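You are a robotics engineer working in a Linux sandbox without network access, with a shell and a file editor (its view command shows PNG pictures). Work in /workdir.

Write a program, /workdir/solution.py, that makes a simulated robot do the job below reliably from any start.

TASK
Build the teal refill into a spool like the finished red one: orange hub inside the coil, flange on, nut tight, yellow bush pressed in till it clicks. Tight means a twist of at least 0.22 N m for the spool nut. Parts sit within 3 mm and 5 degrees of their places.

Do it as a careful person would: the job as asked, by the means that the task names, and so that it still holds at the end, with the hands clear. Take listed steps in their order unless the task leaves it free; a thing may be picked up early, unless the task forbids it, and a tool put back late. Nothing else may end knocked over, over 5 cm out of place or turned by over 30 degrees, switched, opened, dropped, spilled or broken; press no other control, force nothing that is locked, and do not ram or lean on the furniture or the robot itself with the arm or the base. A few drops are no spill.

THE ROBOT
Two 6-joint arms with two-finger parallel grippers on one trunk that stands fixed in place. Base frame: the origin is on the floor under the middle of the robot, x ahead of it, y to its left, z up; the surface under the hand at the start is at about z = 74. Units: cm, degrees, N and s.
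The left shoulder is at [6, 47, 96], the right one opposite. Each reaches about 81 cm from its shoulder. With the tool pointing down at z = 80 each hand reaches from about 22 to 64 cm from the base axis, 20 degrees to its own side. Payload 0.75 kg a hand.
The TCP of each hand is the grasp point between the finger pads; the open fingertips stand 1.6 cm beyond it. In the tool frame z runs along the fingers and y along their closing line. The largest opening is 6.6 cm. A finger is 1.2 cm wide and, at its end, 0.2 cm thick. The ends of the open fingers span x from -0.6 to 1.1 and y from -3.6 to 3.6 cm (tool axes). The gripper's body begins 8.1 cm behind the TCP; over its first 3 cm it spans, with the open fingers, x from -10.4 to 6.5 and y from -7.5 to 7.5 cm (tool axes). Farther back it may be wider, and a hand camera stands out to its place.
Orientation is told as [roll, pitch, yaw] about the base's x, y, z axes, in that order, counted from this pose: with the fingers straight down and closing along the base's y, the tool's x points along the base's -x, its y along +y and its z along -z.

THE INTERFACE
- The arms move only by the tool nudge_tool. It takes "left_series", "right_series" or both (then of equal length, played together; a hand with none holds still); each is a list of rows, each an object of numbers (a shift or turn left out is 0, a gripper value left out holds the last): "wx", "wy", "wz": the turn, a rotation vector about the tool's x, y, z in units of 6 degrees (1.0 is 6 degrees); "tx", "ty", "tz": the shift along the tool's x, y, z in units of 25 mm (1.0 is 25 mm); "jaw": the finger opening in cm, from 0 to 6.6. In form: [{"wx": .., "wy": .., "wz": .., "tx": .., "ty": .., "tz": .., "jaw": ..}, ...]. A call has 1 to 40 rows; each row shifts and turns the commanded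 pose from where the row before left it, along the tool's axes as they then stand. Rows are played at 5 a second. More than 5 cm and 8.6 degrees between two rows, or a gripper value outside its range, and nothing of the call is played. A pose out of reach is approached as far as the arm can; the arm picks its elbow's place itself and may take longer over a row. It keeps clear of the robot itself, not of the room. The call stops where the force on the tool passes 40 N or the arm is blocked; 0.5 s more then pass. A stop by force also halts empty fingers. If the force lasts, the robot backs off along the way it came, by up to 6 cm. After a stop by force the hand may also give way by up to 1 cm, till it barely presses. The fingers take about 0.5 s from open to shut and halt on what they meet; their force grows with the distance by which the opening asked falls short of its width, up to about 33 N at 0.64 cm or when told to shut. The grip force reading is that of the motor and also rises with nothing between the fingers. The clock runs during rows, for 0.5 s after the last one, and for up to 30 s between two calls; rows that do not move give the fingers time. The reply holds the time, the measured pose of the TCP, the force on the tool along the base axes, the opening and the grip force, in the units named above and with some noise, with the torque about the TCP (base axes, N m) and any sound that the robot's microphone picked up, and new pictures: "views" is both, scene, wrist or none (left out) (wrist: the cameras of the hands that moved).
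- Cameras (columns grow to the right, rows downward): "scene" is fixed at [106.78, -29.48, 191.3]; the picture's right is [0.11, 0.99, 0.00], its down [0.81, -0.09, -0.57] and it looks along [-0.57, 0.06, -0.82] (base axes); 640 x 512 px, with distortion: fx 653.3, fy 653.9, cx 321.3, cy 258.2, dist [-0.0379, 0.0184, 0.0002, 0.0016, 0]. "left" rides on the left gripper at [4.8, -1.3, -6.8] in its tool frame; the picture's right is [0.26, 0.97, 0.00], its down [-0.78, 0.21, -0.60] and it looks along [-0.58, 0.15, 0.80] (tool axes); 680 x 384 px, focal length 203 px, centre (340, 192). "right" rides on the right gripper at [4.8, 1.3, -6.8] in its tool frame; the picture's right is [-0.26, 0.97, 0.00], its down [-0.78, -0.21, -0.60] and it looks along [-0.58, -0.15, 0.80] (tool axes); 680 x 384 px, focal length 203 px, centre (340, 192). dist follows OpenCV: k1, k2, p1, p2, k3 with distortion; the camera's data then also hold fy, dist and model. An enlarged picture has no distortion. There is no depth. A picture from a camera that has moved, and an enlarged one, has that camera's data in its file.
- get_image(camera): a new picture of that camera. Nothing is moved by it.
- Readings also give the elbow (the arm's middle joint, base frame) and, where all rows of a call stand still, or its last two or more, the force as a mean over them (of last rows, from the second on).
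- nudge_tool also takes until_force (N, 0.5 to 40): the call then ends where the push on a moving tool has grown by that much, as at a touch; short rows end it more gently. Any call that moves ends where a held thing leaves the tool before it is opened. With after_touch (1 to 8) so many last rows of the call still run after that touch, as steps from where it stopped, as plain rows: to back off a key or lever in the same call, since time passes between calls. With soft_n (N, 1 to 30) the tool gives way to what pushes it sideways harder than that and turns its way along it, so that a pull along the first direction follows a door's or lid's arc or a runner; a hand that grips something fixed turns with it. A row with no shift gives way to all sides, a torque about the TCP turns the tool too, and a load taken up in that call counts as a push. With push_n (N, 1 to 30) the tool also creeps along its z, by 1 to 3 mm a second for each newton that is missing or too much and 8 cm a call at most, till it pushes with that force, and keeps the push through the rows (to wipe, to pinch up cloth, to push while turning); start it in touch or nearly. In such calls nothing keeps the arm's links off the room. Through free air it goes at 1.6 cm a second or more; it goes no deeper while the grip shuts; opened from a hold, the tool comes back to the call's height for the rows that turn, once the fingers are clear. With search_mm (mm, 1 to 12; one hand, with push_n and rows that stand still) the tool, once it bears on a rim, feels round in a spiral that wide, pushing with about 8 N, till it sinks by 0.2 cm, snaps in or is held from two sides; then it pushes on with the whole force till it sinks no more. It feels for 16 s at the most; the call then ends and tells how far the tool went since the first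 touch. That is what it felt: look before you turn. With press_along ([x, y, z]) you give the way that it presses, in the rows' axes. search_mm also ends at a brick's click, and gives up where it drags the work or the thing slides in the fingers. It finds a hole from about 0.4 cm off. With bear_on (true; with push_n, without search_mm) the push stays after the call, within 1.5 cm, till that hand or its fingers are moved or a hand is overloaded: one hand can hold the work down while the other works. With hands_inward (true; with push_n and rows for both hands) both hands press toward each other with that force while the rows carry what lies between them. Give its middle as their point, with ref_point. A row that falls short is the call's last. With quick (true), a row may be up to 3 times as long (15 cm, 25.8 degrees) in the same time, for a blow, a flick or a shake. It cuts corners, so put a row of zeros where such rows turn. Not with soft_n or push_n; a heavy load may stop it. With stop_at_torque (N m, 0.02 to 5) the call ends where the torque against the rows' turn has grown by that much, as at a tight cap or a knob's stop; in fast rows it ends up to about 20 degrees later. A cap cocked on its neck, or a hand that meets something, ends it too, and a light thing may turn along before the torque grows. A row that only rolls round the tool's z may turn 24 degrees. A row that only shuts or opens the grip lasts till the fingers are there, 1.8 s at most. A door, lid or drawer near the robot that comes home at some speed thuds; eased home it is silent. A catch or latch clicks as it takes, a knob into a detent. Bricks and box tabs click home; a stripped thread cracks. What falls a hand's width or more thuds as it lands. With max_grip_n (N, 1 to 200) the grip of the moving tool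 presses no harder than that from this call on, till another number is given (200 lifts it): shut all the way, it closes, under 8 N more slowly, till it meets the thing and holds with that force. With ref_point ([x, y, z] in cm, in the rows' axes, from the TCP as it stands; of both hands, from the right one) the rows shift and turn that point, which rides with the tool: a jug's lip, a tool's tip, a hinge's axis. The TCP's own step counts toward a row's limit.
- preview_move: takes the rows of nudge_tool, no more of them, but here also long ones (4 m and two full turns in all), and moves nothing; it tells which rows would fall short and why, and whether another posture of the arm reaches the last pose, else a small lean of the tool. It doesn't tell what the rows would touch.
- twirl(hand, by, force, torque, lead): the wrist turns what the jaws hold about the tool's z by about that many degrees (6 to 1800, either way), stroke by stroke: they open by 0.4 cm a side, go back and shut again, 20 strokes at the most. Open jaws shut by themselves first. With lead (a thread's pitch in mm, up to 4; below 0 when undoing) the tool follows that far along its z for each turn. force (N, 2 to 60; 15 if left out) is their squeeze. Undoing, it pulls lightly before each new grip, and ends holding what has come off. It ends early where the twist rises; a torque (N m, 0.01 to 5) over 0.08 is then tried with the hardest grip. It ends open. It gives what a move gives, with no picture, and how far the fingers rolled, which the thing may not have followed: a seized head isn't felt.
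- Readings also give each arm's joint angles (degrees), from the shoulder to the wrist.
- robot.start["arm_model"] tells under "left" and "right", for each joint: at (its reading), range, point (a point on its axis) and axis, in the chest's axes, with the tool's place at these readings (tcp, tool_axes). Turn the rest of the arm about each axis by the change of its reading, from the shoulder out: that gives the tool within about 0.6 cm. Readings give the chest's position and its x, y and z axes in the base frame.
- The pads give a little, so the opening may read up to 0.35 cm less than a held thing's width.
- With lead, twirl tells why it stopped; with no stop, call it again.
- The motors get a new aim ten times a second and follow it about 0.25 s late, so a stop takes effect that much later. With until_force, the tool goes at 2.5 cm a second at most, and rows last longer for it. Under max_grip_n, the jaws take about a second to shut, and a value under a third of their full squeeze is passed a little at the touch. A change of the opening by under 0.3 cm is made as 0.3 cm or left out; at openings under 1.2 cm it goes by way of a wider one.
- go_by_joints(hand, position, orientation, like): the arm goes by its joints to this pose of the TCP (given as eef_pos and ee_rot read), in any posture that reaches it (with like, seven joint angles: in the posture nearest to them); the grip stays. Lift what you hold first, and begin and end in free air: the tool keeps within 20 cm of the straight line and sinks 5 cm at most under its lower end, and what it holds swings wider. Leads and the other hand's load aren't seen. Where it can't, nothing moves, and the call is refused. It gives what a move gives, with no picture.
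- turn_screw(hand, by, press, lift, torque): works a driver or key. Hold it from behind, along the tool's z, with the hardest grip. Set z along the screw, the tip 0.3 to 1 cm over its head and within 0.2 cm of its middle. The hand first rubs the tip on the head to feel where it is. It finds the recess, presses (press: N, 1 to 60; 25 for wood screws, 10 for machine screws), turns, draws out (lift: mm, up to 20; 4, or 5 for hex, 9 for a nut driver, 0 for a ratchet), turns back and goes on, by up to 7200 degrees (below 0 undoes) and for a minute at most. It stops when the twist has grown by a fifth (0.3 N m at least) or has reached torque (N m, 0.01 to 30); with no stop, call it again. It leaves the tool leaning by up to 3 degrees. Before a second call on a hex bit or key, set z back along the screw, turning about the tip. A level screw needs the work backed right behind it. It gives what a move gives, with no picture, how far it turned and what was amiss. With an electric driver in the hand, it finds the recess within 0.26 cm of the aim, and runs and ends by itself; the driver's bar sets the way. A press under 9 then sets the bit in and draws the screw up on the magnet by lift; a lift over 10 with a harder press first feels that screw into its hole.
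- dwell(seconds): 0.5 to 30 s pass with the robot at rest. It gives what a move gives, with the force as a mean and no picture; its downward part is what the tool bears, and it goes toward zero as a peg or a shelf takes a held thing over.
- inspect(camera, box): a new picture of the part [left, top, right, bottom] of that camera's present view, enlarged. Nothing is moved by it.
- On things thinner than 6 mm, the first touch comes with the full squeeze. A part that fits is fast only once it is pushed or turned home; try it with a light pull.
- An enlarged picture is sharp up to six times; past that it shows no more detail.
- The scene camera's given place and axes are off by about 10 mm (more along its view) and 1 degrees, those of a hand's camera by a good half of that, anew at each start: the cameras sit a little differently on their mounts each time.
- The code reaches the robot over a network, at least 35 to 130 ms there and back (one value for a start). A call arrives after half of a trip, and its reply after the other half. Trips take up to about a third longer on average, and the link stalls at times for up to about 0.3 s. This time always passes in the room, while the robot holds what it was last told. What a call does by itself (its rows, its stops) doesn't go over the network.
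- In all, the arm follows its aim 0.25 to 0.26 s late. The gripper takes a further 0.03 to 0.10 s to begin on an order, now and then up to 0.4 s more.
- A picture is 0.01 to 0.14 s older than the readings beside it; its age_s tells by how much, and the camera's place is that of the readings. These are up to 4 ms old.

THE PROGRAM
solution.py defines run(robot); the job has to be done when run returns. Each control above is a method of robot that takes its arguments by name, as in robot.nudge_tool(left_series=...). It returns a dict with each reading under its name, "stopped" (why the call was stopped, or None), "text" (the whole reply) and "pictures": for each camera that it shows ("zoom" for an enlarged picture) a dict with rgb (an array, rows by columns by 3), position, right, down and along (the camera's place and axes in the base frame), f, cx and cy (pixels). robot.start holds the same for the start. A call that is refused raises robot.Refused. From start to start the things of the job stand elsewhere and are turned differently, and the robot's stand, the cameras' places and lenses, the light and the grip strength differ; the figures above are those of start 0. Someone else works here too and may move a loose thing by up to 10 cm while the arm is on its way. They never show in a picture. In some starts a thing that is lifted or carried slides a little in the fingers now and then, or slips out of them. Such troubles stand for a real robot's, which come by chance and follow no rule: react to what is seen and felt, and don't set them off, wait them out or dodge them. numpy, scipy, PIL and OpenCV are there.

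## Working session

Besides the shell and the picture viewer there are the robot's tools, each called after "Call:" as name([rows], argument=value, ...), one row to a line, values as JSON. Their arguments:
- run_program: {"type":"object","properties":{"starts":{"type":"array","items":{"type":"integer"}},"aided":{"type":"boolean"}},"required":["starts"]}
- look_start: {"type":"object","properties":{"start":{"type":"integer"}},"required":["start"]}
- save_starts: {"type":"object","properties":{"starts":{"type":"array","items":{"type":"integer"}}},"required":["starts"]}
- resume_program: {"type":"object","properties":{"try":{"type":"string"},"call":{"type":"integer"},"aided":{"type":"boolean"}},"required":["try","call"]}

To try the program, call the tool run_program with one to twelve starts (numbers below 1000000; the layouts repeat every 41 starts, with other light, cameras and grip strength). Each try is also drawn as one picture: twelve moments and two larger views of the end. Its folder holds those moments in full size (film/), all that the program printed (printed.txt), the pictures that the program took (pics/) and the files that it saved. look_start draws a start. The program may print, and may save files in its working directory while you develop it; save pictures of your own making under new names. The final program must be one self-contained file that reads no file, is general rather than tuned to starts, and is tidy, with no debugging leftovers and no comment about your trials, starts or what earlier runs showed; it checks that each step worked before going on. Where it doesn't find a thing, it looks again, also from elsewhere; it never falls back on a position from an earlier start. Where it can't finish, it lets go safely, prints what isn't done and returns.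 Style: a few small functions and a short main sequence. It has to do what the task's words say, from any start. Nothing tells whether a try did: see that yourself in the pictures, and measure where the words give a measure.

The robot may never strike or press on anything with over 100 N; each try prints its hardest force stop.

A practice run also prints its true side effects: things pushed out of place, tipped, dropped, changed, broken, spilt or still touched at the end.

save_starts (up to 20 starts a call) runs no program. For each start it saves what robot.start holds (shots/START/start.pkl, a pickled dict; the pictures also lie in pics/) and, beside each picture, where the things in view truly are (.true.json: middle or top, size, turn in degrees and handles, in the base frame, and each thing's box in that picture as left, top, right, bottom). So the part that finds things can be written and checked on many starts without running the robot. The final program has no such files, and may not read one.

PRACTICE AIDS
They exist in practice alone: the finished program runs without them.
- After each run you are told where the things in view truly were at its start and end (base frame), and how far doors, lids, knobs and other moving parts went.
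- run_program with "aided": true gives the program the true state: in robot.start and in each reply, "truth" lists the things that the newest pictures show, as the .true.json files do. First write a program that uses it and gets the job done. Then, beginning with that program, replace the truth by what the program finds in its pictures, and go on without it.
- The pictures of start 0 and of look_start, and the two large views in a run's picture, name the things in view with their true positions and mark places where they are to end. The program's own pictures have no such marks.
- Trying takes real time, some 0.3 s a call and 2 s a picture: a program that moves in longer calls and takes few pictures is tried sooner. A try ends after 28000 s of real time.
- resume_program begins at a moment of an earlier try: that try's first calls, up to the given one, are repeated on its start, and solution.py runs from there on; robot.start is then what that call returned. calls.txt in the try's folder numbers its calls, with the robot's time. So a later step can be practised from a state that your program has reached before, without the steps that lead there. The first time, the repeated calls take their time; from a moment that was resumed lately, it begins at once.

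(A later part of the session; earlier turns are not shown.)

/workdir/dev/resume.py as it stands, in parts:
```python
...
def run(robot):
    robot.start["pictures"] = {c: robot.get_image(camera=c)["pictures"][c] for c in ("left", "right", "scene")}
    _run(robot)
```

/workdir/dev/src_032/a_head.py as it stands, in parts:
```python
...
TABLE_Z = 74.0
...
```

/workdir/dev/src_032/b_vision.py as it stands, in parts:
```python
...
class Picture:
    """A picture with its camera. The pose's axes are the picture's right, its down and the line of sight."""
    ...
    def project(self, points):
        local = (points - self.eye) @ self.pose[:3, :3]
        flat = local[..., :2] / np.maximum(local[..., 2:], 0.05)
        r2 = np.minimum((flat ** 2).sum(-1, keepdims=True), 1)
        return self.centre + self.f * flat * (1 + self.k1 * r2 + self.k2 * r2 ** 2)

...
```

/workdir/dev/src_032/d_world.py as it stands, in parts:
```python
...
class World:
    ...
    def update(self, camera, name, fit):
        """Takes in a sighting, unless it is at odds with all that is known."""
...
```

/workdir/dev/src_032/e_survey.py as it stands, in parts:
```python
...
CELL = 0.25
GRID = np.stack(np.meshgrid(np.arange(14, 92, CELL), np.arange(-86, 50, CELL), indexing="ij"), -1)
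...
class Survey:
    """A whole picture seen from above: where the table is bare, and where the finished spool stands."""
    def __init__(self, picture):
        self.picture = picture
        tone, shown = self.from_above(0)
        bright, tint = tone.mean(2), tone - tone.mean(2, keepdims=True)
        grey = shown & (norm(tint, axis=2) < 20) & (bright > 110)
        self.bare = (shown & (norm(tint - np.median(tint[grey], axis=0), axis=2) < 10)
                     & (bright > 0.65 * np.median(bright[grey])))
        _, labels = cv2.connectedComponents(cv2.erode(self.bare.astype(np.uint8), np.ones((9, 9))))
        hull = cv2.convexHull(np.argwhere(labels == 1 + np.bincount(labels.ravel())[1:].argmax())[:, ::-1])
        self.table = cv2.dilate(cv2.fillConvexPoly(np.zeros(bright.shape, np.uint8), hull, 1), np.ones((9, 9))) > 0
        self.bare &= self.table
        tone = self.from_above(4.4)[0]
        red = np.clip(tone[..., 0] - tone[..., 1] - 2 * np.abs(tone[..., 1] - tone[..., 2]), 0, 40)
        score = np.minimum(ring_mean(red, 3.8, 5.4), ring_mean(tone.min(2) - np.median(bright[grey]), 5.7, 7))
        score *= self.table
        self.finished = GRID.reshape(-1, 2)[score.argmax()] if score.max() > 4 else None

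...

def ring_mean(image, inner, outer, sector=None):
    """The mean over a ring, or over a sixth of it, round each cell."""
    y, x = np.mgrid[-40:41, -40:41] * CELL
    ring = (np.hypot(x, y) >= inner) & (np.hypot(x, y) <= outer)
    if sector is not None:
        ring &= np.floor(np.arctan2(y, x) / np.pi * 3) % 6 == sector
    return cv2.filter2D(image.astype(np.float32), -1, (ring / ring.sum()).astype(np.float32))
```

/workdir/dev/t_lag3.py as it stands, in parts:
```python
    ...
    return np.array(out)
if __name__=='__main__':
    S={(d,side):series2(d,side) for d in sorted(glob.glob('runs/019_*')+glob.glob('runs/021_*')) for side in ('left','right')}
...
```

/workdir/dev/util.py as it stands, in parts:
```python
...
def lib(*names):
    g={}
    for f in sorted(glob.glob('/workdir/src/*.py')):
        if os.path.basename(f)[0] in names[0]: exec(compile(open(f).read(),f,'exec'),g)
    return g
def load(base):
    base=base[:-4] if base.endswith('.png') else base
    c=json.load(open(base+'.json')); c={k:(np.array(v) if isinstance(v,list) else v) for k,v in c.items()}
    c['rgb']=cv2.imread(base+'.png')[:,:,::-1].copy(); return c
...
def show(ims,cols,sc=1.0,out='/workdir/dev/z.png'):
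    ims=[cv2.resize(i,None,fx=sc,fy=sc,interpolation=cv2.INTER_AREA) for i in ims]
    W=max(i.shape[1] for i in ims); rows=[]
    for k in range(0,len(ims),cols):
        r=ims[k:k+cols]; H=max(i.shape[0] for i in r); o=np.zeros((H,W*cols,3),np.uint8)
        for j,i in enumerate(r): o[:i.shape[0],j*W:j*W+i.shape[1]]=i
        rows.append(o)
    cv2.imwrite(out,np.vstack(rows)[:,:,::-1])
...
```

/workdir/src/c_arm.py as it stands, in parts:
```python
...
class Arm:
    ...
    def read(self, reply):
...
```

```bash
cd /workdir && cat > dev/t_table.py <<'E'
import sys; sys.path.insert(0,'/workdir/dev')
from util import *
g=lib('abcde'); globals().update(g)
ims=[]
for f in sys.argv[1:]:
    c=load(f); P=Picture(c); S=Survey(P)
    px=P.project(np.dstack([GRID,np.full(GRID.shape[:2],TABLE_Z)])).astype(np.float32)
    top=cv2.remap(c['rgb'],px[...,0],px[...,1],cv2.INTER_LINEAR)
    m=top.copy(); m[S.bare]=m[S.bare]//2+np.uint8([0,100,0]); m[~S.table]//=3
    ims+=[top,m]
show(ims,2)
E
python3 dev/t_table.py runs/038_start97/pics/089_scene runs/038_start97/pics/006_scene
```

```text
(no output)
```

View /workdir/dev/z.png

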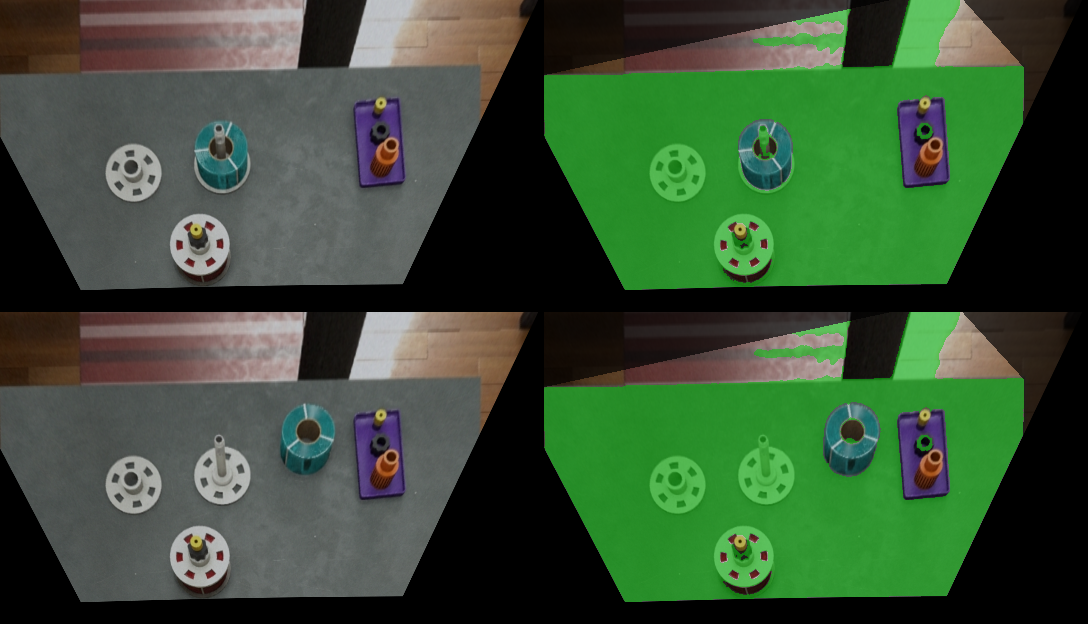

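```bash
cd /workdir && cat > dev/t_table2.py <<'E'
import sys; sys.path.insert(0,'/workdir/dev')
from util import *
from multiprocessing import Pool
g=lib('abcde'); globals().update(g)
fs=[]
for d in sorted(glob.glob('/workdir/runs/*_start*')):
    p=[f[:-4] for f in sorted(glob.glob(d+'/pics/*_scene.png'))]
    p=[f for f in p if not os.path.basename(f).startswith('000')]
    fs+=p[:1]+p[-1:]*(len(p)>1)
def one(f):
    S=Survey(Picture(load(f)))
    T=S.table; xs=np.where(T.any(0),GRID[T.argmax(0),0,0],np.nan); ys=GRID[0,:,1]
    k=(ys>-65)&(ys<22)&np.isfinite(xs)
    c=np.polyfit(ys[k],xs[k],1); res=np.abs(np.polyval(c,ys[k])-xs[k]).max()
    return f,np.polyval(c,-20),np.degrees(c[0]),res,T.sum()*CELL**2,S.bare.sum()*CELL**2,S.finished is not None
if __name__=='__main__':
    R=Pool(4).map(one,fs); pickle.dump(R,open('/tmp/table_%s.pkl'%sys.argv[1],'wb'))
    print(len(R),'pictures')
    by={}
    for r in R: by.setdefault(int(r[0].split('_start')[1].split('/')[0])%41,[]).append(r)
    for L in sorted(by):
        a=np.array([r[1:] for r in by[L]],float); m=np.median(a,0)
        bad=[(r[0].split('runs/')[1].replace('/pics/',' '),round(r[1]-m[0],1),round(r[3],1),int(r[4]-m[3])) for r in by[L] if abs(r[1]-m[0])>3.5 or r[3]>1.2 or abs(r[4]-m[3])>700]
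        print(L,len(a),m,len(bad),bad[:2])
E
nproc; time python3 dev/t_table2.py old 2>&1 | cut -c1-230
```

```text
2
166 pictures
0 8 [  20.91   -0.75    0.28 5954.97 5263.5     1.  ] 4 [('031_start41 006_scene', np.float64(1.4), np.float64(0.1), 813), ('031_start41 094_scene', np.float64(1.4), np.float64(0.1), 814)]
1 12 [  28.76    0.4     0.47 6222.62 5593.06    1.  ] 4 [('031_start42 006_scene', np.float64(-6.6), np.float64(0.1), 164), ('031_start42 462_scene', np.float64(-6.5), np.float64(0.1), 153)]
2 12 [  32.49    0.58    0.14 5520.69 4788.12    1.  ] 2 [('037_start84 006_scene', np.float64(2.3), np.float64(0.4), -901), ('037_start84 438_scene', np.float64(2.3), np.float64(0.4), -901)]
3 14 [  18.27   -1.44    0.54 5444.59 4868.12    1.  ] 0 []
4 8 [  32.58   -0.24    0.23 5424.28 4900.34    1.  ] 2 [('038_start127 006_scene', np.float64(0.1), np.float64(0.3), 735), ('038_start127 441_scene', np.float64(0.1), np.float64(0.3), 735)]
5 8 [  23.59   -0.88    0.29 5591.22 5001.53    1.  ] 2 [('038_start128 006_scene', np.float64(-3.9), np.float64(2.0), 527), ('038_start128 080_scene', np.float64(-4.2), np.float64(0.7), 559)]
6 4 [  20.17   -2.35    0.18 6579.38 5858.38    1.  ] 0 []
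7 10 [  33.98    0.88    4.82 5139.78 4591.22    1.  ] 8 [('021_start7 008_scene', np.float64(-0.0), np.float64(4.8), 0), ('021_start7 477_scene', np.float64(-0.0), np.float64(4.8), 0)]
8 6 [  25.28    0.39    0.17 5753.66 5148.75    1.  ] 2 [('037_start90 006_scene', np.float64(-5.3), np.float64(0.1), 0), ('037_start90 071_scene', np.float64(-5.3), np.float64(0.1), 0)]
9 6 [  22.96   -0.27    0.19 6630.53 5985.34    1.  ] 2 [('021_start9 008_scene', np.float64(0.0), np.float64(0.2), -1439), ('021_start9 056_scene', np.float64(-0.0), np.float64(0.1), -1439)]
10 8 [  30.26   -1.7     0.13 5848.62 4960.97    1.  ] 2 [('037_start92 006_scene', np.float64(1.4), np.float64(0.1), 742), ('037_start92 418_scene', np.float64(1.4), np.float64(0.1), 742)]
11 6 [  24.15   -0.67    0.23 4883.78 4382.56    1.  ] 2 [('032_start52 006_scene', np.float64(0.0), np.float64(7.9), 1677), ('032_start52 087_scene', np.float64(0.0), np.float64(7.9), 1677)]
12 8 [  21.28   -1.12    0.17 5623.59 4959.88    1.  ] 2 [('032_start53 006_scene', np.float64(-3.1), np.float64(0.1), 811), ('032_start53 127_scene', np.float64(-3.2), np.float64(0.1), 831)]
13 8 [  22.95   -0.71    0.18 4836.   4315.09    1.  ] 0 []
14 8 [  30.44   -0.88    6.84 5346.22 4804.72    1.  ] 6 [('022_start14 008_scene', np.float64(-4.2), np.float64(2.2), 83), ('022_start14 069_scene', np.float64(-4.0), np.float64(1.9), 68)]
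15 6 [  24.46   -6.91    1.44 6727.59 5492.16    1.  ] 6 [('022_start15 008_scene', np.float64(-0.0), np.float64(1.4), 1), ('022_start15 419_scene', np.float64(0.0), np.float64(1.5), -1)]
16 8 [  30.8    -2.2     0.24 5368.66 4687.62    1.  ] 2 [('038_start98 006_scene', np.float64(0.8), np.float64(40.5), 751), ('038_start98 217_scene', np.float64(0.8), np.float64(40.5), 794)]
17 8 [  33.04    0.28    0.14 5037.94 4380.72    1.  ] 8 [('023_start17 008_scene', np.float64(1.1), np.float64(0.1), -909), ('023_start17 572_scene', np.float64(1.1), np.float64(0.1), -910)]
18 12 [  26.51    0.79    0.24 4739.12 4084.84    1.  ] 5 [('025_start18 283_scene', np.float64(-0.4), np.float64(23.3), -33), ('032_start59 006_scene', np.float64(-0.3), np.float64(1.8), 676)]
19 6 [  23.76   -3.89    1.88 6327.94 5432.28    1.  ] 6 [('023_start19 008_scene', np.float64(2.2), np.float64(1.9), -662), ('023_start19 425_scene', np.float64(2.1), np.float64(1.9), -645)]
real	0m10.834s
user	0m16.981s
sys	0m4.090s
```

```bash
cd /workdir && cat > dev/t_table3.py <<'E'
import sys; sys.path.insert(0,'/workdir/dev')
from util import *
g=lib('abcde'); globals().update(g)
R=pickle.load(open('/tmp/table_%s.pkl'%sys.argv[1],'rb'))
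seen=set(); ims=[]
for r in sorted(R,key=lambda r:-r[3]):
    s=r[0].split('_start')[1].split('/')[0]
    if s in seen or len(ims)>=int(sys.argv[2]): continue
    seen.add(s); c=load(r[0]); P=Picture(c); S=Survey(P)
    px=P.project(np.dstack([GRID,np.full(GRID.shape[:2],TABLE_Z)])).astype(np.float32)
    top=cv2.remap(c['rgb'],px[...,0],px[...,1],cv2.INTER_LINEAR)
    cv2.drawContours(top,cv2.findContours(S.table.astype(np.uint8),cv2.RETR_EXTERNAL,cv2.CHAIN_APPROX_SIMPLE)[0],-1,(0,255,0),1)
    cv2.putText(top,'%s %.1f'%(s,r[3]),(5,305),0,0.7,(255,255,0),2); ims.append(top)
show(ims,3,0.8)
E
python3 dev/t_table3.py old 15
```

```text
(no output)
```

View /workdir/dev/z.png

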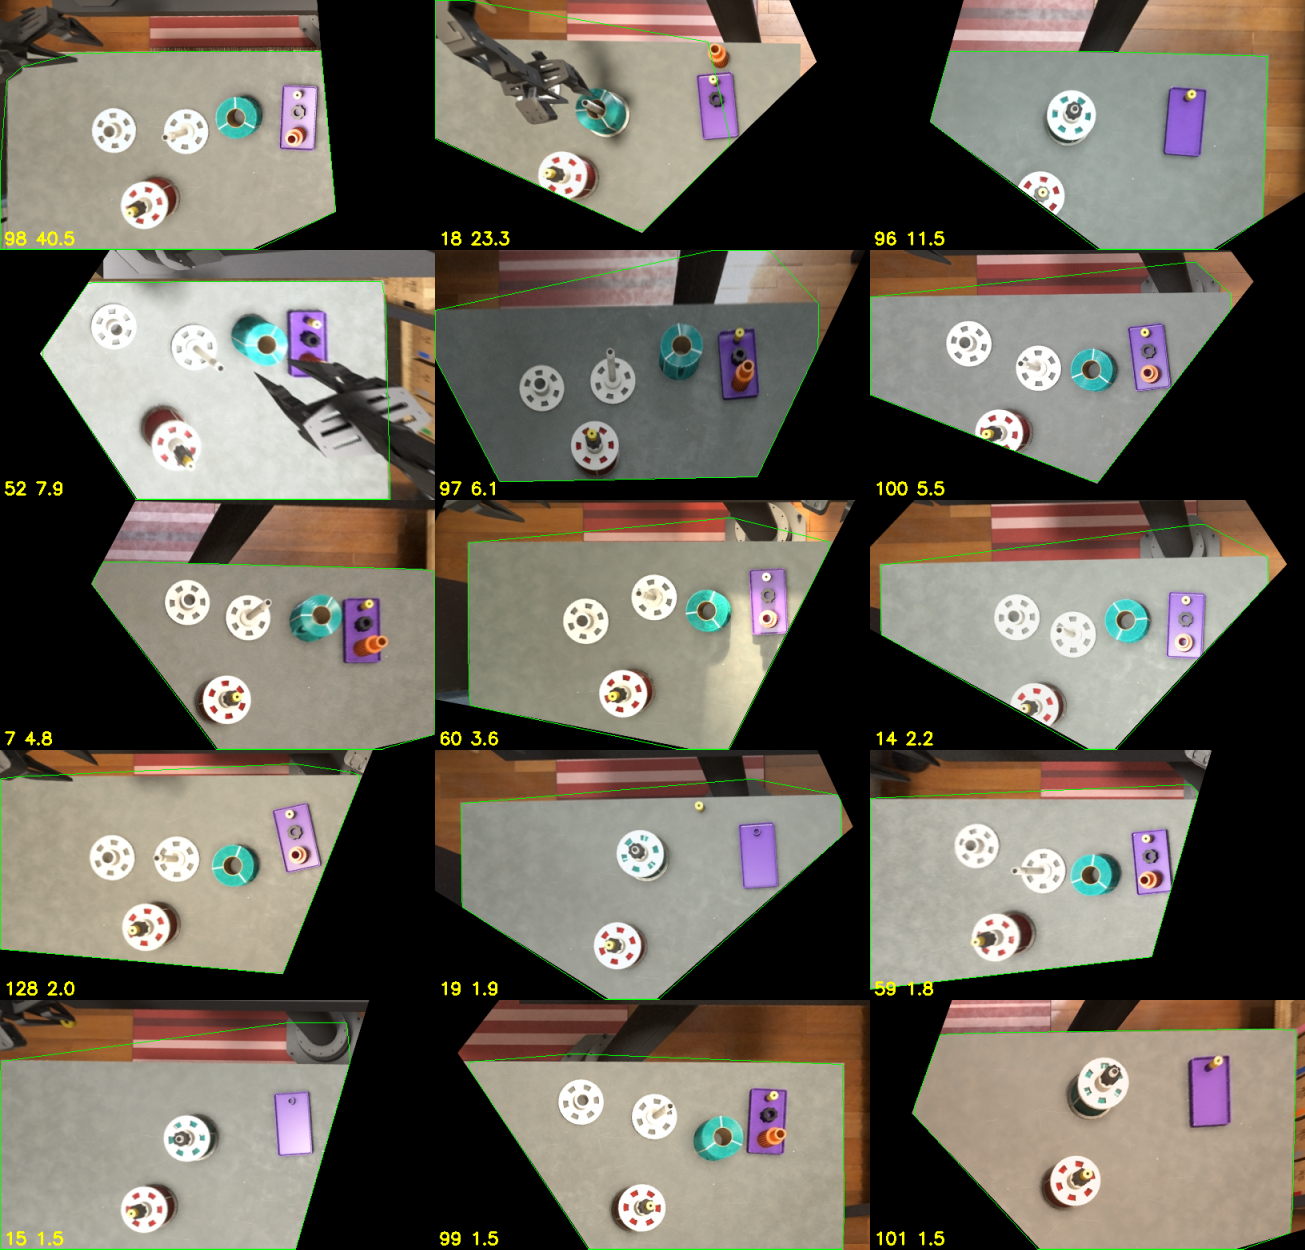

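```bash
cd /workdir && cp -r src dev/src_038 && cat dev/ed.py && python3 - <<'E'
import sys; sys.path.insert(0,'dev')
p='src/e_survey.py'; s=open(p).read()
old='''        hull = cv2.convexHull(np.argwhere(labels == 1 + np.bincount(labels.ravel())[1:].argmax())[:, ::-1])
        self.table = cv2.dilate(cv2.fillConvexPoly(np.zeros(bright.shape, np.uint8), hull, 1), np.ones((9, 9))) > 0
        self.bare &= self.table
'''
new='''        core = labels == 1 + np.bincount(labels.ravel())[1:].argmax()
        hull = cv2.fillConvexPoly(np.zeros(bright.shape, np.uint8), cv2.convexHull(np.argwhere(core)[:, ::-1]), 1)
        self.table = (cv2.dilate(hull, np.ones((9, 9))) > 0) & beyond_near_edge(tone, core)
        self.bare &= self.table
'''
assert old in s; s=s.replace(old,new)
old='''def ring_mean('''
new='''def beyond_near_edge(tone, core):
    """The cells beyond the table's near edge, the longest straight step in tone just before the table's core.
    The floor in front of it may have the table's colour."""
    steps = (norm(tone[4:-8] - tone[:-12], axis=2) > 10) & core[12:]
    best, beyond = 100, np.ones(core.shape, bool)
    for slope in np.linspace(-0.08, 0.08, 17):
        depth = GRID @ [1, -slope]
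        counts, bounds = np.histogram(depth[2:-10][steps], np.arange(10, 50, CELL))
        length = np.convolve(counts, np.ones(4) / 4, "same")
        if length.max() > best:
            best, beyond = length.max(), depth > bounds[length.argmax()]
    return beyond


def ring_mean('''
s=s.replace(old,new,1); open(p,'w').write(s)
E
python3 dev/t_table2.py new >/dev/null; python3 - <<'E'
import pickle,numpy as np
A=pickle.load(open('/tmp/table_old.pkl','rb')); B=pickle.load(open('/tmp/table_new.pkl','rb'))
for a,b in zip(A,B):
    if abs(a[4]-b[4])>60 or b[3]>1.2 or a[6]!=b[6]: print(a[0].split('runs/')[1],np.round(a[1:],1),np.round(b[1:],1))
E
python3 dev/t_table3.py old 15
```

```text
def sub(path, a, b):
    s = open(path).read(); assert s.count(a) == 1, (path, a, s.count(a)); open(path, 'w').write(s.replace(a, b))
def between(path, a, b, new):
    s = open(path).read(); i = s.index(a); j = s.index(b, i + 1) if b else len(s); open(path, 'w').write(s[:i] + new + s[j:])
021_start10/pics/008_scene [ 2.8900e+01 -1.7000e+00  1.0000e-01  5.8486e+03  4.8651e+03  1.0000e+00] [3.1500e+01 0.0000e+00 0.0000e+00 5.5805e+03 4.8277e+03 1.0000e+00]
021_start10/pics/461_scene [ 2.8900e+01 -1.7000e+00  1.0000e-01  5.8487e+03  5.0354e+03  1.0000e+00] [3.1500e+01 0.0000e+00 0.0000e+00 5.5806e+03 4.9978e+03 1.0000e+00]
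021_start7/pics/008_scene [3.4000e+01 9.0000e-01 4.8000e+00 5.1401e+03 4.5508e+03 1.0000e+00] [3.4200e+01 1.2000e+00 4.9000e+00 5.1134e+03 4.5441e+03 1.0000e+00]
021_start7/pics/477_scene [3.4000e+01 9.0000e-01 4.8000e+00 5.1398e+03 4.6820e+03 1.0000e+00] [3.4200e+01 1.2000e+00 4.9000e+00 5.1134e+03 4.6756e+03 1.0000e+00]
022_start14/pics/008_scene [ 2.6300e+01 -7.2000e+00  2.2000e+00  5.4299e+03  4.4163e+03  1.0000e+00] [ 3.2800e+01 -1.1000e+00  1.0000e-01  4.7961e+03  4.2930e+03  1.0000e+00]
022_start14/pics/069_scene [ 2.6400e+01 -7.0000e+00  1.9000e+00  5.4144e+03  4.4149e+03  1.0000e+00] [ 3.2800e+01 -1.1000e+00  1.0000e-01  4.7961e+03  4.2929e+03  1.0000e+00]
022_start15/pics/008_scene [ 2.4400e+01 -7.0000e+00  1.4000e+00  6.7289e+03  5.6185e+03  1.0000e+00] [3.3700e+01 6.0000e-01 1.0000e-01 5.9014e+03 5.4663e+03 1.0000e+00]
022_start15/pics/419_scene [ 2.4500e+01 -6.9000e+00  1.5000e+00  6.7263e+03  5.7025e+03  1.0000e+00] [3.3700e+01 6.0000e-01 1.0000e-01 5.9014e+03 5.5512e+03 1.0000e+00]
022_start16/pics/008_scene [ 3.0800e+01 -2.8000e+00  1.0000e-01  5.3653e+03  4.6535e+03  1.0000e+00] [ 3.2000e+01 -1.7000e+00  1.0000e-01  5.2464e+03  4.6383e+03  1.0000e+00]
022_start16/pics/258_scene [ 3.0800e+01 -2.7000e+00  1.0000e-01  5.3722e+03  4.7211e+03  1.0000e+00] [ 3.2000e+01 -1.7000e+00  1.0000e-01  5.2468e+03  4.7059e+03  1.0000e+00]
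023_start19/pics/008_scene [ 2.6000e+01 -4.3000e+00  1.9000e+00  5.6652e+03  4.8969e+03  1.0000e+00] [ 2.9300e+01 -1.1000e+00  1.0000e-01  5.3511e+03  4.8562e+03  1.0000e+00]
023_start19/pics/425_scene [ 2.5800e+01 -4.4000e+00  1.9000e+00  5.6823e+03  4.9876e+03  1.0000e+00] [ 2.9300e+01 -1.1000e+00  1.0000e-01  5.3512e+03  4.9461e+03  1.0000e+00]
023_start55/pics/008_scene [ 3.1900e+01 -1.3000e+00  1.1000e+00  5.5967e+03  5.0313e+03  1.0000e+00] [ 3.3300e+01 -1.1000e+00  1.0000e-01  5.4761e+03  5.0061e+03  1.0000e+00]
023_start55/pics/404_scene [ 3.2100e+01 -1.3000e+00  9.0000e-01  5.5821e+03  5.1408e+03  1.0000e+00] [ 3.3300e+01 -1.1000e+00  1.0000e-01  5.4759e+03  5.1166e+03  1.0000e+00]
024_start1/pics/006_scene [2.8800e+01 1.5000e+00 7.0000e-01 6.2211e+03 5.5931e+03 1.0000e+00] [2.9500e+01 1.1000e+00 1.0000e-01 6.1539e+03 5.5789e+03 1.0000e+00]
024_start1/pics/830_scene [2.8800e+01 1.5000e+00 6.0000e-01 6.2241e+03 5.7325e+03 1.0000e+00] [2.9500e+01 1.1000e+00 1.0000e-01 6.1614e+03 5.7182e+03 1.0000e+00]
025_start1/pics/006_scene [2.8800e+01 1.5000e+00 7.0000e-01 6.2211e+03 5.5930e+03 1.0000e+00] [2.9500e+01 1.1000e+00 1.0000e-01 6.1539e+03 5.5789e+03 1.0000e+00]
025_start1/pics/622_scene [2.8800e+01 1.5000e+00 7.0000e-01 6.2286e+03 5.7295e+03 1.0000e+00] [2.9500e+01 1.1000e+00 1.0000e-01 6.1614e+03 5.7154e+03 1.0000e+00]
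025_start18/pics/283_scene [2.6100e+01 1.6200e+01 2.3300e+01 4.7056e+03 3.4848e+03 1.0000e+00] [2.9400e+01 7.5000e+00 2.3900e+01 4.1266e+03 3.3894e+03 1.0000e+00]
026_start1/pics/006_scene [2.8800e+01 1.5000e+00 7.0000e-01 6.2211e+03 5.5931e+03 1.0000e+00] [2.9500e+01 1.1000e+00 1.0000e-01 6.1539e+03 5.5789e+03 1.0000e+00]
026_start1/pics/538_scene [2.8800e+01 1.5000e+00 7.0000e-01 6.2211e+03 5.7307e+03 1.0000e+00] [2.9500e+01 1.1000e+00 1.0000e-01 6.1539e+03 5.7164e+03 1.0000e+00]
030_start6/pics/006_scene [ 2.0300e+01 -3.4000e+00  2.0000e-01  5.9167e+03  5.0036e+03  1.0000e+00] [ 2.3100e+01 -6.0000e-01  1.0000e-01  5.6485e+03  4.9732e+03  1.0000e+00]
030_start6/pics/072_scene [ 2.0300e+01 -3.3000e+00  2.0000e-01  5.9168e+03  5.0778e+03  1.0000e+00] [ 2.3100e+01 -6.0000e-01  1.0000e-01  5.6486e+03  5.0471e+03  1.0000e+00]
031_start41/pics/006_scene [ 2.2400e+01 -1.0000e+00  1.0000e-01  6.7689e+03  6.0501e+03  1.0000e+00] [2.4200e+01 0.0000e+00 0.0000e+00 6.5574e+03 5.9930e+03 1.0000e+00]
031_start41/pics/094_scene [ 2.2400e+01 -1.0000e+00  1.0000e-01  6.7692e+03  6.0529e+03  1.0000e+00] [2.4200e+01 0.0000e+00 0.0000e+00 6.5574e+03 5.9954e+03 1.0000e+00]
031_start42/pics/006_scene [ 2.2100e+01 -6.6000e+00  1.0000e-01  6.3870e+03  5.2581e+03  1.0000e+00] [2.9200e+01 0.0000e+00 0.0000e+00 5.6717e+03 5.1562e+03 1.0000e+00]
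031_start42/pics/462_scene [ 2.2300e+01 -6.5000e+00  1.0000e-01  6.3756e+03  5.3571e+03  1.0000e+00] [2.9200e+01 0.0000e+00 0.0000e+00 5.6718e+03 5.2622e+03 1.0000e+00]
031_start45/pics/006_scene [3.2300e+01 2.0000e-01 8.0000e-01 5.6929e+03 5.0496e+03 1.0000e+00] [3.3500e+01 1.1000e+00 1.0000e-01 5.5852e+03 5.0420e+03 1.0000e+00]
031_start45/pics/457_scene [3.2300e+01 2.0000e-01 8.0000e-01 5.6958e+03 5.1699e+03 1.0000e+00] [3.3500e+01 1.1000e+00 1.0000e-01 5.5881e+03 5.1624e+03 1.0000e+00]
031_start46/pics/006_scene [ 2.4000e+01 -9.0000e-01  3.0000e-01  5.2576e+03  4.6689e+03  1.0000e+00] [ 2.5100e+01 -6.0000e-01  1.0000e-01  5.1418e+03  4.6256e+03  1.0000e+00]
031_start46/pics/073_scene [ 2.4000e+01 -9.0000e-01  2.0000e-01  5.2564e+03  4.6638e+03  1.0000e+00] [ 2.5100e+01 -6.0000e-01  1.0000e-01  5.1420e+03  4.6236e+03  1.0000e+00]
032_start52/pics/006_scene [ 2.4200e+01 -1.6000e+00  7.9000e+00  6.5613e+03  5.5001e+03  1.0000e+00] [ 2.4200e+01 -1.6000e+00  7.8000e+00  6.5575e+03  5.4983e+03  1.0000e+00]
032_start52/pics/087_scene [ 2.4200e+01 -1.6000e+00  7.9000e+00  6.5612e+03  5.5189e+03  1.0000e+00] [ 2.4200e+01 -1.6000e+00  7.8000e+00  6.5574e+03  5.5171e+03  1.0000e+00]
032_start53/pics/006_scene [ 1.8200e+01 -3.2000e+00  1.0000e-01  6.4354e+03  5.5889e+03  1.0000e+00] [2.2700e+01 0.0000e+00 0.0000e+00 5.9902e+03 5.5094e+03 1.0000e+00]
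032_start53/pics/127_scene [ 1.8000e+01 -3.0000e+00  1.0000e-01  6.4546e+03  5.5446e+03  1.0000e+00] [2.2700e+01 0.0000e+00 0.0000e+00 5.9902e+03 5.4618e+03 1.0000e+00]
032_start58/pics/006_scene [ 2.9300e+01 -5.0000e+00  1.0000e-01  6.4651e+03  5.4981e+03  1.0000e+00] [3.4200e+01 6.0000e-01 1.0000e-01 5.8941e+03 5.4030e+03 1.0000e+00]
032_start58/pics/429_scene [ 2.9300e+01 -5.0000e+00  1.0000e-01  6.4651e+03  5.6031e+03  1.0000e+00] [3.4200e+01 6.0000e-01 1.0000e-01 5.8940e+03 5.5079e+03 1.0000e+00]
032_start59/pics/006_scene [ 2.6200e+01 -2.4000e+00  1.8000e+00  5.4160e+03  4.6622e+03  1.0000e+00] [2.9500e+01 0.0000e+00 0.0000e+00 5.1392e+03 4.6404e+03 1.0000e+00]
032_start59/pics/084_scene [ 2.6200e+01 -2.4000e+00  1.8000e+00  5.4160e+03  4.6553e+03  1.0000e+00] [2.9500e+01 0.0000e+00 0.0000e+00 5.1392e+03 4.6335e+03 1.0000e+00]
032_start60/pics/006_scene [ 2.2400e+01 -3.9000e+00  3.6000e+00  6.3279e+03  5.3827e+03  1.0000e+00] [2.7000e+01 0.0000e+00 0.0000e+00 5.9092e+03 5.3274e+03 1.0000e+00]
032_start60/pics/398_scene [ 2.2400e+01 -3.9000e+00  3.6000e+00  6.3279e+03  5.4819e+03  1.0000e+00] [2.7000e+01 0.0000e+00 0.0000e+00 5.9092e+03 5.4255e+03 1.0000e+00]
032_start96/pics/006_scene [ 3.0400e+01 -4.0000e-01  1.1500e+01  5.2781e+03  4.7430e+03  1.0000e+00] [ 3.0600e+01 -2.0000e-01  1.1500e+01  5.2660e+03  4.7394e+03  1.0000e+00]
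032_start96/pics/450_scene [ 3.0500e+01 -4.0000e-01  1.1500e+01  5.2762e+03  4.8805e+03  1.0000e+00] [ 3.0600e+01 -2.0000e-01  1.1500e+01  5.2659e+03  4.8772e+03  1.0000e+00]
033_start10/pics/006_scene [ 2.8900e+01 -1.7000e+00  1.0000e-01  5.8485e+03  4.8654e+03  1.0000e+00] [3.1500e+01 0.0000e+00 0.0000e+00 5.5804e+03 4.8279e+03 1.0000e+00]
033_start10/pics/527_scene [ 2.8900e+01 -1.7000e+00  1.0000e-01  5.8486e+03  5.0354e+03  1.0000e+00] [3.1500e+01 0.0000e+00 0.0000e+00 5.5805e+03 4.9981e+03 1.0000e+00]
033_start16/pics/006_scene [ 3.1000e+01 -2.6000e+00  1.0000e-01  5.3510e+03  4.6541e+03  1.0000e+00] [ 3.2000e+01 -1.7000e+00  1.0000e-01  5.2464e+03  4.6403e+03  1.0000e+00]
033_start16/pics/632_scene [ 3.0800e+01 -2.7000e+00  1.0000e-01  5.3720e+03  4.7576e+03  1.0000e+00] [ 3.2000e+01 -1.7000e+00  1.0000e-01  5.2468e+03  4.7429e+03  1.0000e+00]
033_start7/pics/006_scene [3.4000e+01 9.0000e-01 4.8000e+00 5.1398e+03 4.5469e+03 1.0000e+00] [3.4200e+01 1.2000e+00 4.9000e+00 5.1137e+03 4.5401e+03 1.0000e+00]
033_start7/pics/202_scene [3.4000e+01 9.0000e-01 4.8000e+00 5.1392e+03 4.5888e+03 1.0000e+00] [3.4200e+01 1.2000e+00 4.9000e+00 5.1134e+03 4.5822e+03 1.0000e+00]
035_start7/pics/188_scene [3.4000e+01 9.0000e-01 4.8000e+00 5.1396e+03 4.5936e+03 1.0000e+00] [3.4200e+01 1.2000e+00 4.9000e+00 5.1134e+03 4.5870e+03 1.0000e+00]
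035_start7/pics/603_scene [3.4000e+01 9.0000e-01 4.8000e+00 5.1399e+03 4.6952e+03 1.0000e+00] [3.4200e+01 1.2000e+00 4.9000e+00 5.1134e+03 4.6888e+03 1.0000e+00]
037_start82/pics/006_scene [ 1.9100e+01 -2.8000e+00  1.2000e+00  5.2722e+03  4.4354e+03  1.0000e+00] [2.3200e+01 1.1000e+00 1.0000e-01 4.8960e+03 4.3841e+03 1.0000e+00]
037_start82/pics/125_scene [ 1.9200e+01 -3.0000e+00  1.2000e+00  5.2595e+03  4.3995e+03  1.0000e+00] [2.3200e+01 1.1000e+00 1.0000e-01 4.8933e+03 4.3483e+03 1.0000e+00]
037_start89/pics/006_scene [ 3.4100e+01 -9.0000e-01  6.0000e-01  3.9522e+03  3.4624e+03  0.0000e+00] [  34.7   -0.     0.  3887.9 3449.7    0. ]
037_start89/pics/468_scene [ 3.4100e+01 -9.0000e-01  6.0000e-01  3.9522e+03  3.5836e+03  0.0000e+00] [  34.7   -0.     0.  3887.9 3570.8    0. ]
037_start90/pics/006_scene [1.9900e+01 3.0000e-01 1.0000e-01 5.7536e+03 5.1465e+03 1.0000e+00] [2.0500e+01 0.0000e+00 0.0000e+00 5.6861e+03 5.1249e+03 1.0000e+00]
037_start90/pics/071_scene [1.9900e+01 3.0000e-01 1.0000e-01 5.7537e+03 5.1510e+03 1.0000e+00] [2.0500e+01 0.0000e+00 0.0000e+00 5.6861e+03 5.1291e+03 1.0000e+00]
037_start92/pics/006_scene [ 3.1600e+01 -3.9000e+00  1.0000e-01  6.5914e+03  5.7139e+03  1.0000e+00] [3.5800e+01 0.0000e+00 0.0000e+00 6.1185e+03 5.6416e+03 1.0000e+00]
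037_start92/pics/418_scene [ 3.1600e+01 -3.9000e+00  1.0000e-01  6.5915e+03  5.8169e+03  1.0000e+00] [3.5800e+01 0.0000e+00 0.0000e+00 6.1186e+03 5.7446e+03 1.0000e+00]
037_start94/pics/006_scene [ 1.8600e+01 -4.4000e+00  1.0000e-01  5.7304e+03  4.9057e+03  1.0000e+00] [ 2.2300e+01 -6.0000e-01  1.0000e-01  5.3668e+03  4.8690e+03  1.0000e+00]
037_start94/pics/083_scene [ 1.8600e+01 -4.4000e+00  1.0000e-01  5.7301e+03  4.8969e+03  1.0000e+00] [ 2.2300e+01 -6.0000e-01  1.0000e-01  5.3664e+03  4.8602e+03  1.0000e+00]
037_start99/pics/006_scene [3.1900e+01 1.2000e+00 1.5000e+00 5.9478e+03 5.0338e+03 1.0000e+00] [3.3200e+01 6.0000e-01 1.0000e-01 5.8328e+03 5.0166e+03 1.0000e+00]
037_start99/pics/538_scene [3.1900e+01 1.2000e+00 1.5000e+00 5.9478e+03 5.2531e+03 1.0000e+00] [3.3200e+01 6.0000e-01 1.0000e-01 5.8328e+03 5.2358e+03 1.0000e+00]
038_start100/pics/006_scene [ 2.1700e+01 -5.4000e+00  5.5000e+00  5.1071e+03  4.1543e+03  1.0000e+00] [ 2.7600e+01 -6.0000e-01  1.0000e-01  4.5821e+03  4.0738e+03  1.0000e+00]
038_start100/pics/073_scene [ 2.1700e+01 -5.4000e+00  5.5000e+00  5.1071e+03  4.1481e+03  1.0000e+00] [ 2.7600e+01 -6.0000e-01  1.0000e-01  4.5821e+03  4.0675e+03  1.0000e+00]
038_start124/pics/436_scene [ 2.7900e+01 -2.0000e+00  1.0000e-01  6.6119e+03  6.1332e+03  1.0000e+00] [ 2.8800e+01 -1.1000e+00  1.0000e-01  6.5162e+03  6.1238e+03  1.0000e+00]
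038_start128/pics/006_scene [ 1.9700e+01 -1.7000e+00  2.0000e+00  6.1189e+03  5.2008e+03  1.0000e+00] [ 2.2100e+01 -6.0000e-01  1.0000e-01  5.8999e+03  5.1784e+03  1.0000e+00]
038_start128/pics/080_scene [ 1.9400e+01 -2.2000e+00  7.0000e-01  6.1512e+03  5.3134e+03  1.0000e+00] [ 2.1800e+01 -6.0000e-01  1.0000e-01  5.9271e+03  5.2875e+03  1.0000e+00]
038_start91/pics/006_scene [ 2.1000e+01 -1.3000e+00  2.0000e-01  6.7244e+03  6.0127e+03  1.0000e+00] [2.2700e+01 0.0000e+00 0.0000e+00 6.5508e+03 5.9732e+03 1.0000e+00]
038_start91/pics/128_scene [ 2.1000e+01 -1.3000e+00  4.0000e-01  6.7202e+03  5.9580e+03  1.0000e+00] [2.2400e+01 6.0000e-01 1.0000e-01 6.5888e+03 5.9289e+03 1.0000e+00]
038_start96/pics/006_scene [ 3.0400e+01 -4.0000e-01  1.1500e+01  5.2779e+03  4.7431e+03  1.0000e+00] [ 3.0600e+01 -2.0000e-01  1.1500e+01  5.2659e+03  4.7395e+03  1.0000e+00]
038_start96/pics/466_scene [ 3.0400e+01 -4.0000e-01  1.1500e+01  5.2768e+03  4.8664e+03  1.0000e+00] [ 3.0500e+01 -4.0000e-01  1.1500e+01  5.2721e+03  4.8638e+03  1.0000e+00]
038_start97/pics/006_scene [ 1.9200e+01 -1.0300e+01  6.1000e+00  6.8905e+03  5.4788e+03  1.0000e+00] [ 3.1500e+01 -1.1000e+00  1.0000e-01  5.7190e+03  5.1658e+03  1.0000e+00]
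038_start97/pics/142_scene [ 1.9200e+01 -1.0300e+01  5.8000e+00  6.8918e+03  5.5056e+03  1.0000e+00] [ 3.1500e+01 -1.1000e+00  1.0000e-01  5.7188e+03  5.1911e+03  1.0000e+00]
038_start98/pics/006_scene [3.1600e+01 4.4000e+00 4.0500e+01 6.1202e+03 5.3589e+03 1.0000e+00] [3.1600e+01 4.4000e+00 4.0500e+01 6.1202e+03 5.3589e+03 1.0000e+00]
038_start98/pics/217_scene [3.1600e+01 4.4000e+00 4.0500e+01 6.1629e+03 5.5455e+03 1.0000e+00] [3.1600e+01 4.3000e+00 4.0500e+01 6.1614e+03 5.5451e+03 1.0000e+00]
```

View /workdir/dev/z.png

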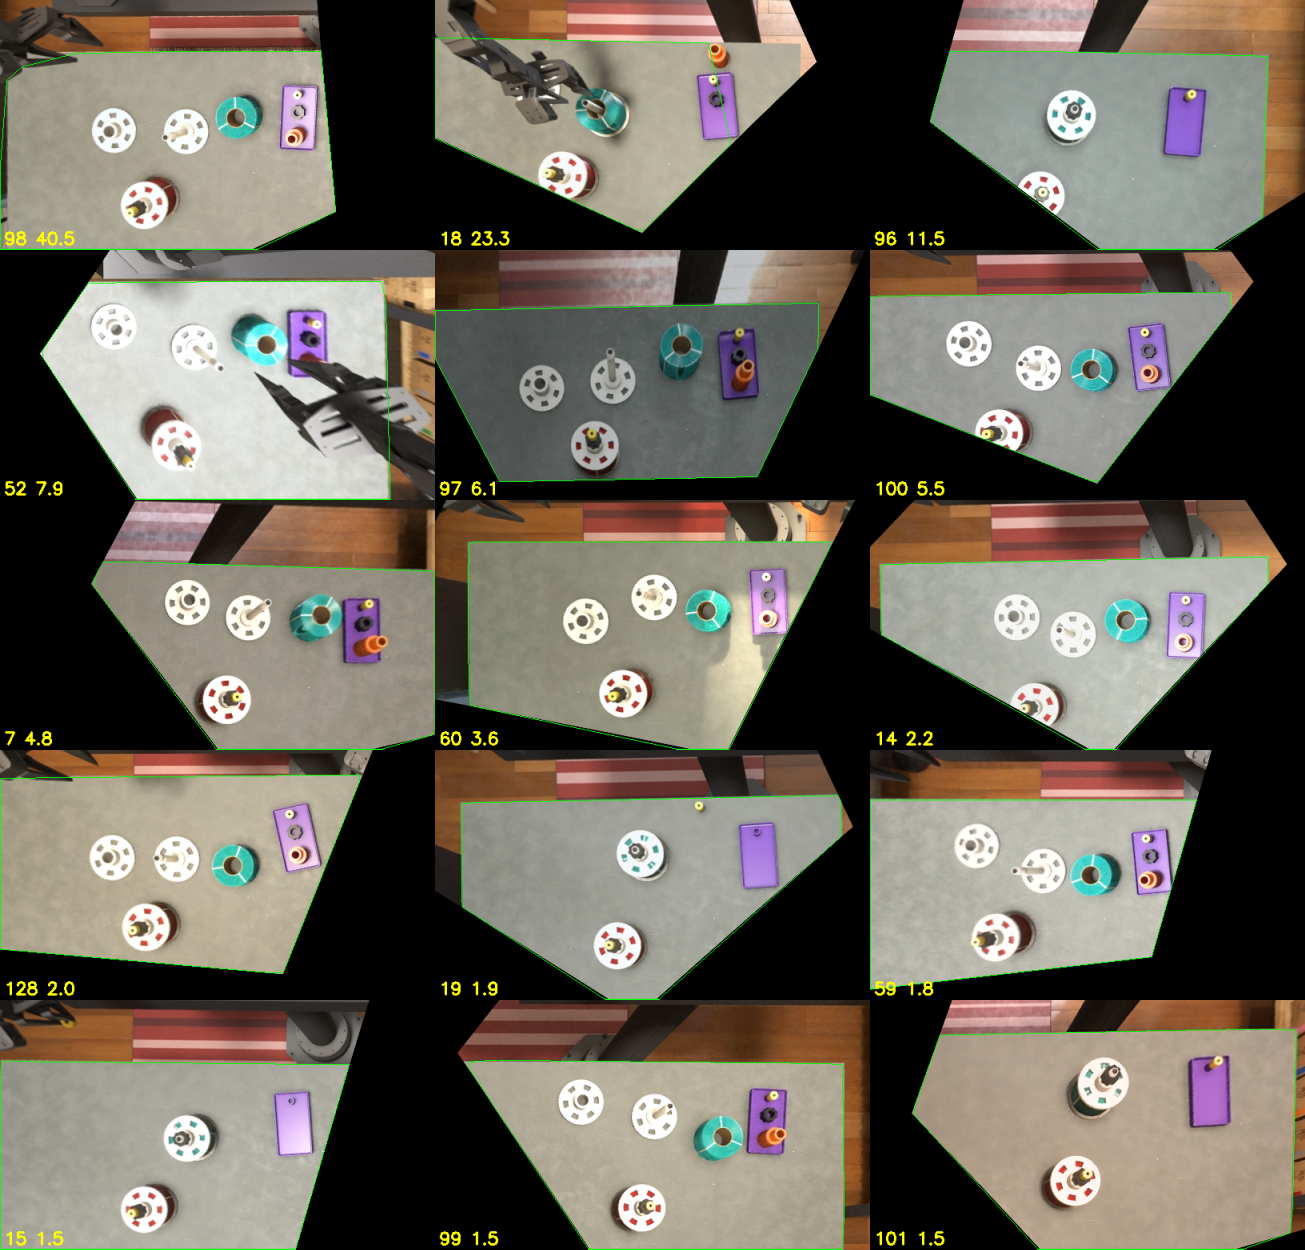

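Call:
save_starts(starts=[164,165,166,167,168,169,170,171,172,173,174,175,176,177,178,179,180,181,182,183])

```text
shots/164: start.pkl, pics/000_scene.true.json, pics/000_right.true.json, pics/000_left.true.json
shots/165: start.pkl, pics/000_scene.true.json, pics/000_right.true.json, pics/000_left.true.json
shots/166: start.pkl, pics/000_scene.true.json, pics/000_right.true.json, pics/000_left.true.json
shots/167: start.pkl, pics/000_scene.true.json, pics/000_right.true.json, pics/000_left.true.json
shots/168: start.pkl, pics/000_scene.true.json, pics/000_right.true.json, pics/000_left.true.json
shots/169: start.pkl, pics/000_scene.true.json, pics/000_right.true.json, pics/000_left.true.json
shots/170: start.pkl, pics/000_scene.true.json, pics/000_right.true.json, pics/000_left.true.json
shots/171: start.pkl, pics/000_scene.true.json, pics/000_right.true.json, pics/000_left.true.json
shots/172: start.pkl, pics/000_scene.true.json, pics/000_right.true.json, pics/000_left.true.json
shots/173: start.pkl, pics/000_scene.true.json, pics/000_right.true.json, pics/000_left.true.json
shots/174: start.pkl, pics/000_scene.true.json, pics/000_right.true.json, pics/000_left.true.json
shots/175: start.pkl, pics/000_scene.true.json, pics/000_right.true.json, pics/000_left.true.json
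shots/176: start.pkl, pics/000_scene.true.json, pics/000_right.true.json, pics/000_left.true.json
shots/177: start.pkl, pics/000_scene.true.json, pics/000_right.true.json, pics/000_left.true.json
shots/178: start.pkl, pics/000_scene.true.json, pics/000_right.true.json, pics/000_left.true.json
shots/179: start.pkl, pics/000_scene.true.json, pics/000_right.true.json, pics/000_left.true.json
shots/180: start.pkl, pics/000_scene.true.json, pics/000_right.true.json, pics/000_left.true.json
shots/181: start.pkl, pics/000_scene.true.json, pics/000_right.true.json, pics/000_left.true.json
shots/182: start.pkl, pics/000_scene.true.json, pics/000_right.true.json, pics/000_left.true.json
shots/183: start.pkl, pics/000_scene.true.json, pics/000_right.true.json, pics/000_left.true.json
```

Call:
save_starts(starts=[205,206,207,208,209,210,211,212,213,214,215,216,217,218,219,220,221,222,223,224])

```text
shots/205: start.pkl, pics/000_scene.true.json, pics/000_right.true.json, pics/000_left.true.json
shots/206: start.pkl, pics/000_scene.true.json, pics/000_right.true.json, pics/000_left.true.json
shots/207: start.pkl, pics/000_scene.true.json, pics/000_right.true.json, pics/000_left.true.json
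shots/208: start.pkl, pics/000_scene.true.json, pics/000_right.true.json, pics/000_left.true.json
shots/209: start.pkl, pics/000_scene.true.json, pics/000_right.true.json, pics/000_left.true.json
shots/210: start.pkl, pics/000_scene.true.json, pics/000_right.true.json, pics/000_left.true.json
shots/211: start.pkl, pics/000_scene.true.json, pics/000_right.true.json, pics/000_left.true.json
shots/212: start.pkl, pics/000_scene.true.json, pics/000_right.true.json, pics/000_left.true.json
shots/213: start.pkl, pics/000_scene.true.json, pics/000_right.true.json, pics/000_left.true.json
shots/214: start.pkl, pics/000_scene.true.json, pics/000_right.true.json, pics/000_left.true.json
shots/215: start.pkl, pics/000_scene.true.json, pics/000_right.true.json, pics/000_left.true.json
shots/216: start.pkl, pics/000_scene.true.json, pics/000_right.true.json, pics/000_left.true.json
shots/217: start.pkl, pics/000_scene.true.json, pics/000_right.true.json, pics/000_left.true.json
shots/218: start.pkl, pics/000_scene.true.json, pics/000_right.true.json, pics/000_left.true.json
shots/219: start.pkl, pics/000_scene.true.json, pics/000_right.true.json, pics/000_left.true.json
shots/220: start.pkl, pics/000_scene.true.json, pics/000_right.true.json, pics/000_left.true.json
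shots/221: start.pkl, pics/000_scene.true.json, pics/000_right.true.json, pics/000_left.true.json
shots/222: start.pkl, pics/000_scene.true.json, pics/000_right.true.json, pics/000_left.true.json
shots/223: start.pkl, pics/000_scene.true.json, pics/000_right.true.json, pics/000_left.true.json
shots/224: start.pkl, pics/000_scene.true.json, pics/000_right.true.json, pics/000_left.true.json
```

Call:
save_starts(starts=[246,247,248,249,250,251,252,253,254,255,256,257,258,259,260,261,262,263,264,265])

```text
shots/246: start.pkl, pics/000_scene.true.json, pics/000_right.true.json, pics/000_left.true.json
shots/247: start.pkl, pics/000_scene.true.json, pics/000_right.true.json, pics/000_left.true.json
shots/248: start.pkl, pics/000_scene.true.json, pics/000_right.true.json, pics/000_left.true.json
shots/249: start.pkl, pics/000_scene.true.json, pics/000_right.true.json, pics/000_left.true.json
shots/250: start.pkl, pics/000_scene.true.json, pics/000_right.true.json, pics/000_left.true.json
shots/251: start.pkl, pics/000_scene.true.json, pics/000_right.true.json, pics/000_left.true.json
shots/252: start.pkl, pics/000_scene.true.json, pics/000_right.true.json, pics/000_left.true.json
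shots/253: start.pkl, pics/000_scene.true.json, pics/000_right.true.json, pics/000_left.true.json
shots/254: start.pkl, pics/000_scene.true.json, pics/000_right.true.json, pics/000_left.true.json
shots/255: start.pkl, pics/000_scene.true.json, pics/000_right.true.json, pics/000_left.true.json
shots/256: start.pkl, pics/000_scene.true.json, pics/000_right.true.json, pics/000_left.true.json
shots/257: start.pkl, pics/000_scene.true.json, pics/000_right.true.json, pics/000_left.true.json
shots/258: start.pkl, pics/000_scene.true.json, pics/000_right.true.json, pics/000_left.true.json
shots/259: start.pkl, pics/000_scene.true.json, pics/000_right.true.json, pics/000_left.true.json
shots/260: start.pkl, pics/000_scene.true.json, pics/000_right.true.json, pics/000_left.true.json
shots/261: start.pkl, pics/000_scene.true.json, pics/000_right.true.json, pics/000_left.true.json
shots/262: start.pkl, pics/000_scene.true.json, pics/000_right.true.json, pics/000_left.true.json
shots/263: start.pkl, pics/000_scene.true.json, pics/000_right.true.json, pics/000_left.true.json
shots/264: start.pkl, pics/000_scene.true.json, pics/000_right.true.json, pics/000_left.true.json
shots/265: start.pkl, pics/000_scene.true.json, pics/000_right.true.json, pics/000_left.true.json
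```

Call:
save_starts(starts=[287,288,289,290,291,292,293,294,295,296,297,298,299,300,301,302,303,304,305,306])

```text
shots/287: start.pkl, pics/000_scene.true.json, pics/000_right.true.json, pics/000_left.true.json
shots/288: start.pkl, pics/000_scene.true.json, pics/000_right.true.json, pics/000_left.true.json
shots/289: start.pkl, pics/000_scene.true.json, pics/000_right.true.json, pics/000_left.true.json
shots/290: start.pkl, pics/000_scene.true.json, pics/000_right.true.json, pics/000_left.true.json
shots/291: start.pkl, pics/000_scene.true.json, pics/000_right.true.json, pics/000_left.true.json
shots/292: start.pkl, pics/000_scene.true.json, pics/000_right.true.json, pics/000_left.true.json
shots/293: start.pkl, pics/000_scene.true.json, pics/000_right.true.json, pics/000_left.true.json
shots/294: start.pkl, pics/000_scene.true.json, pics/000_right.true.json, pics/000_left.true.json
shots/295: start.pkl, pics/000_scene.true.json, pics/000_right.true.json, pics/000_left.true.json
shots/296: start.pkl, pics/000_scene.true.json, pics/000_right.true.json, pics/000_left.true.json
shots/297: start.pkl, pics/000_scene.true.json, pics/000_right.true.json, pics/000_left.true.json
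shots/298: start.pkl, pics/000_scene.true.json, pics/000_right.true.json, pics/000_left.true.json
shots/299: start.pkl, pics/000_scene.true.json, pics/000_right.true.json, pics/000_left.true.json
shots/300: start.pkl, pics/000_scene.true.json, pics/000_right.true.json, pics/000_left.true.json
shots/301: start.pkl, pics/000_scene.true.json, pics/000_right.true.json, pics/000_left.true.json
shots/302: start.pkl, pics/000_scene.true.json, pics/000_right.true.json, pics/000_left.true.json
shots/303: start.pkl, pics/000_scene.true.json, pics/000_right.true.json, pics/000_left.true.json
shots/304: start.pkl, pics/000_scene.true.json, pics/000_right.true.json, pics/000_left.true.json
shots/305: start.pkl, pics/000_scene.true.json, pics/000_right.true.json, pics/000_left.true.json
shots/306: start.pkl, pics/000_scene.true.json, pics/000_right.true.json, pics/000_left.true.json
```

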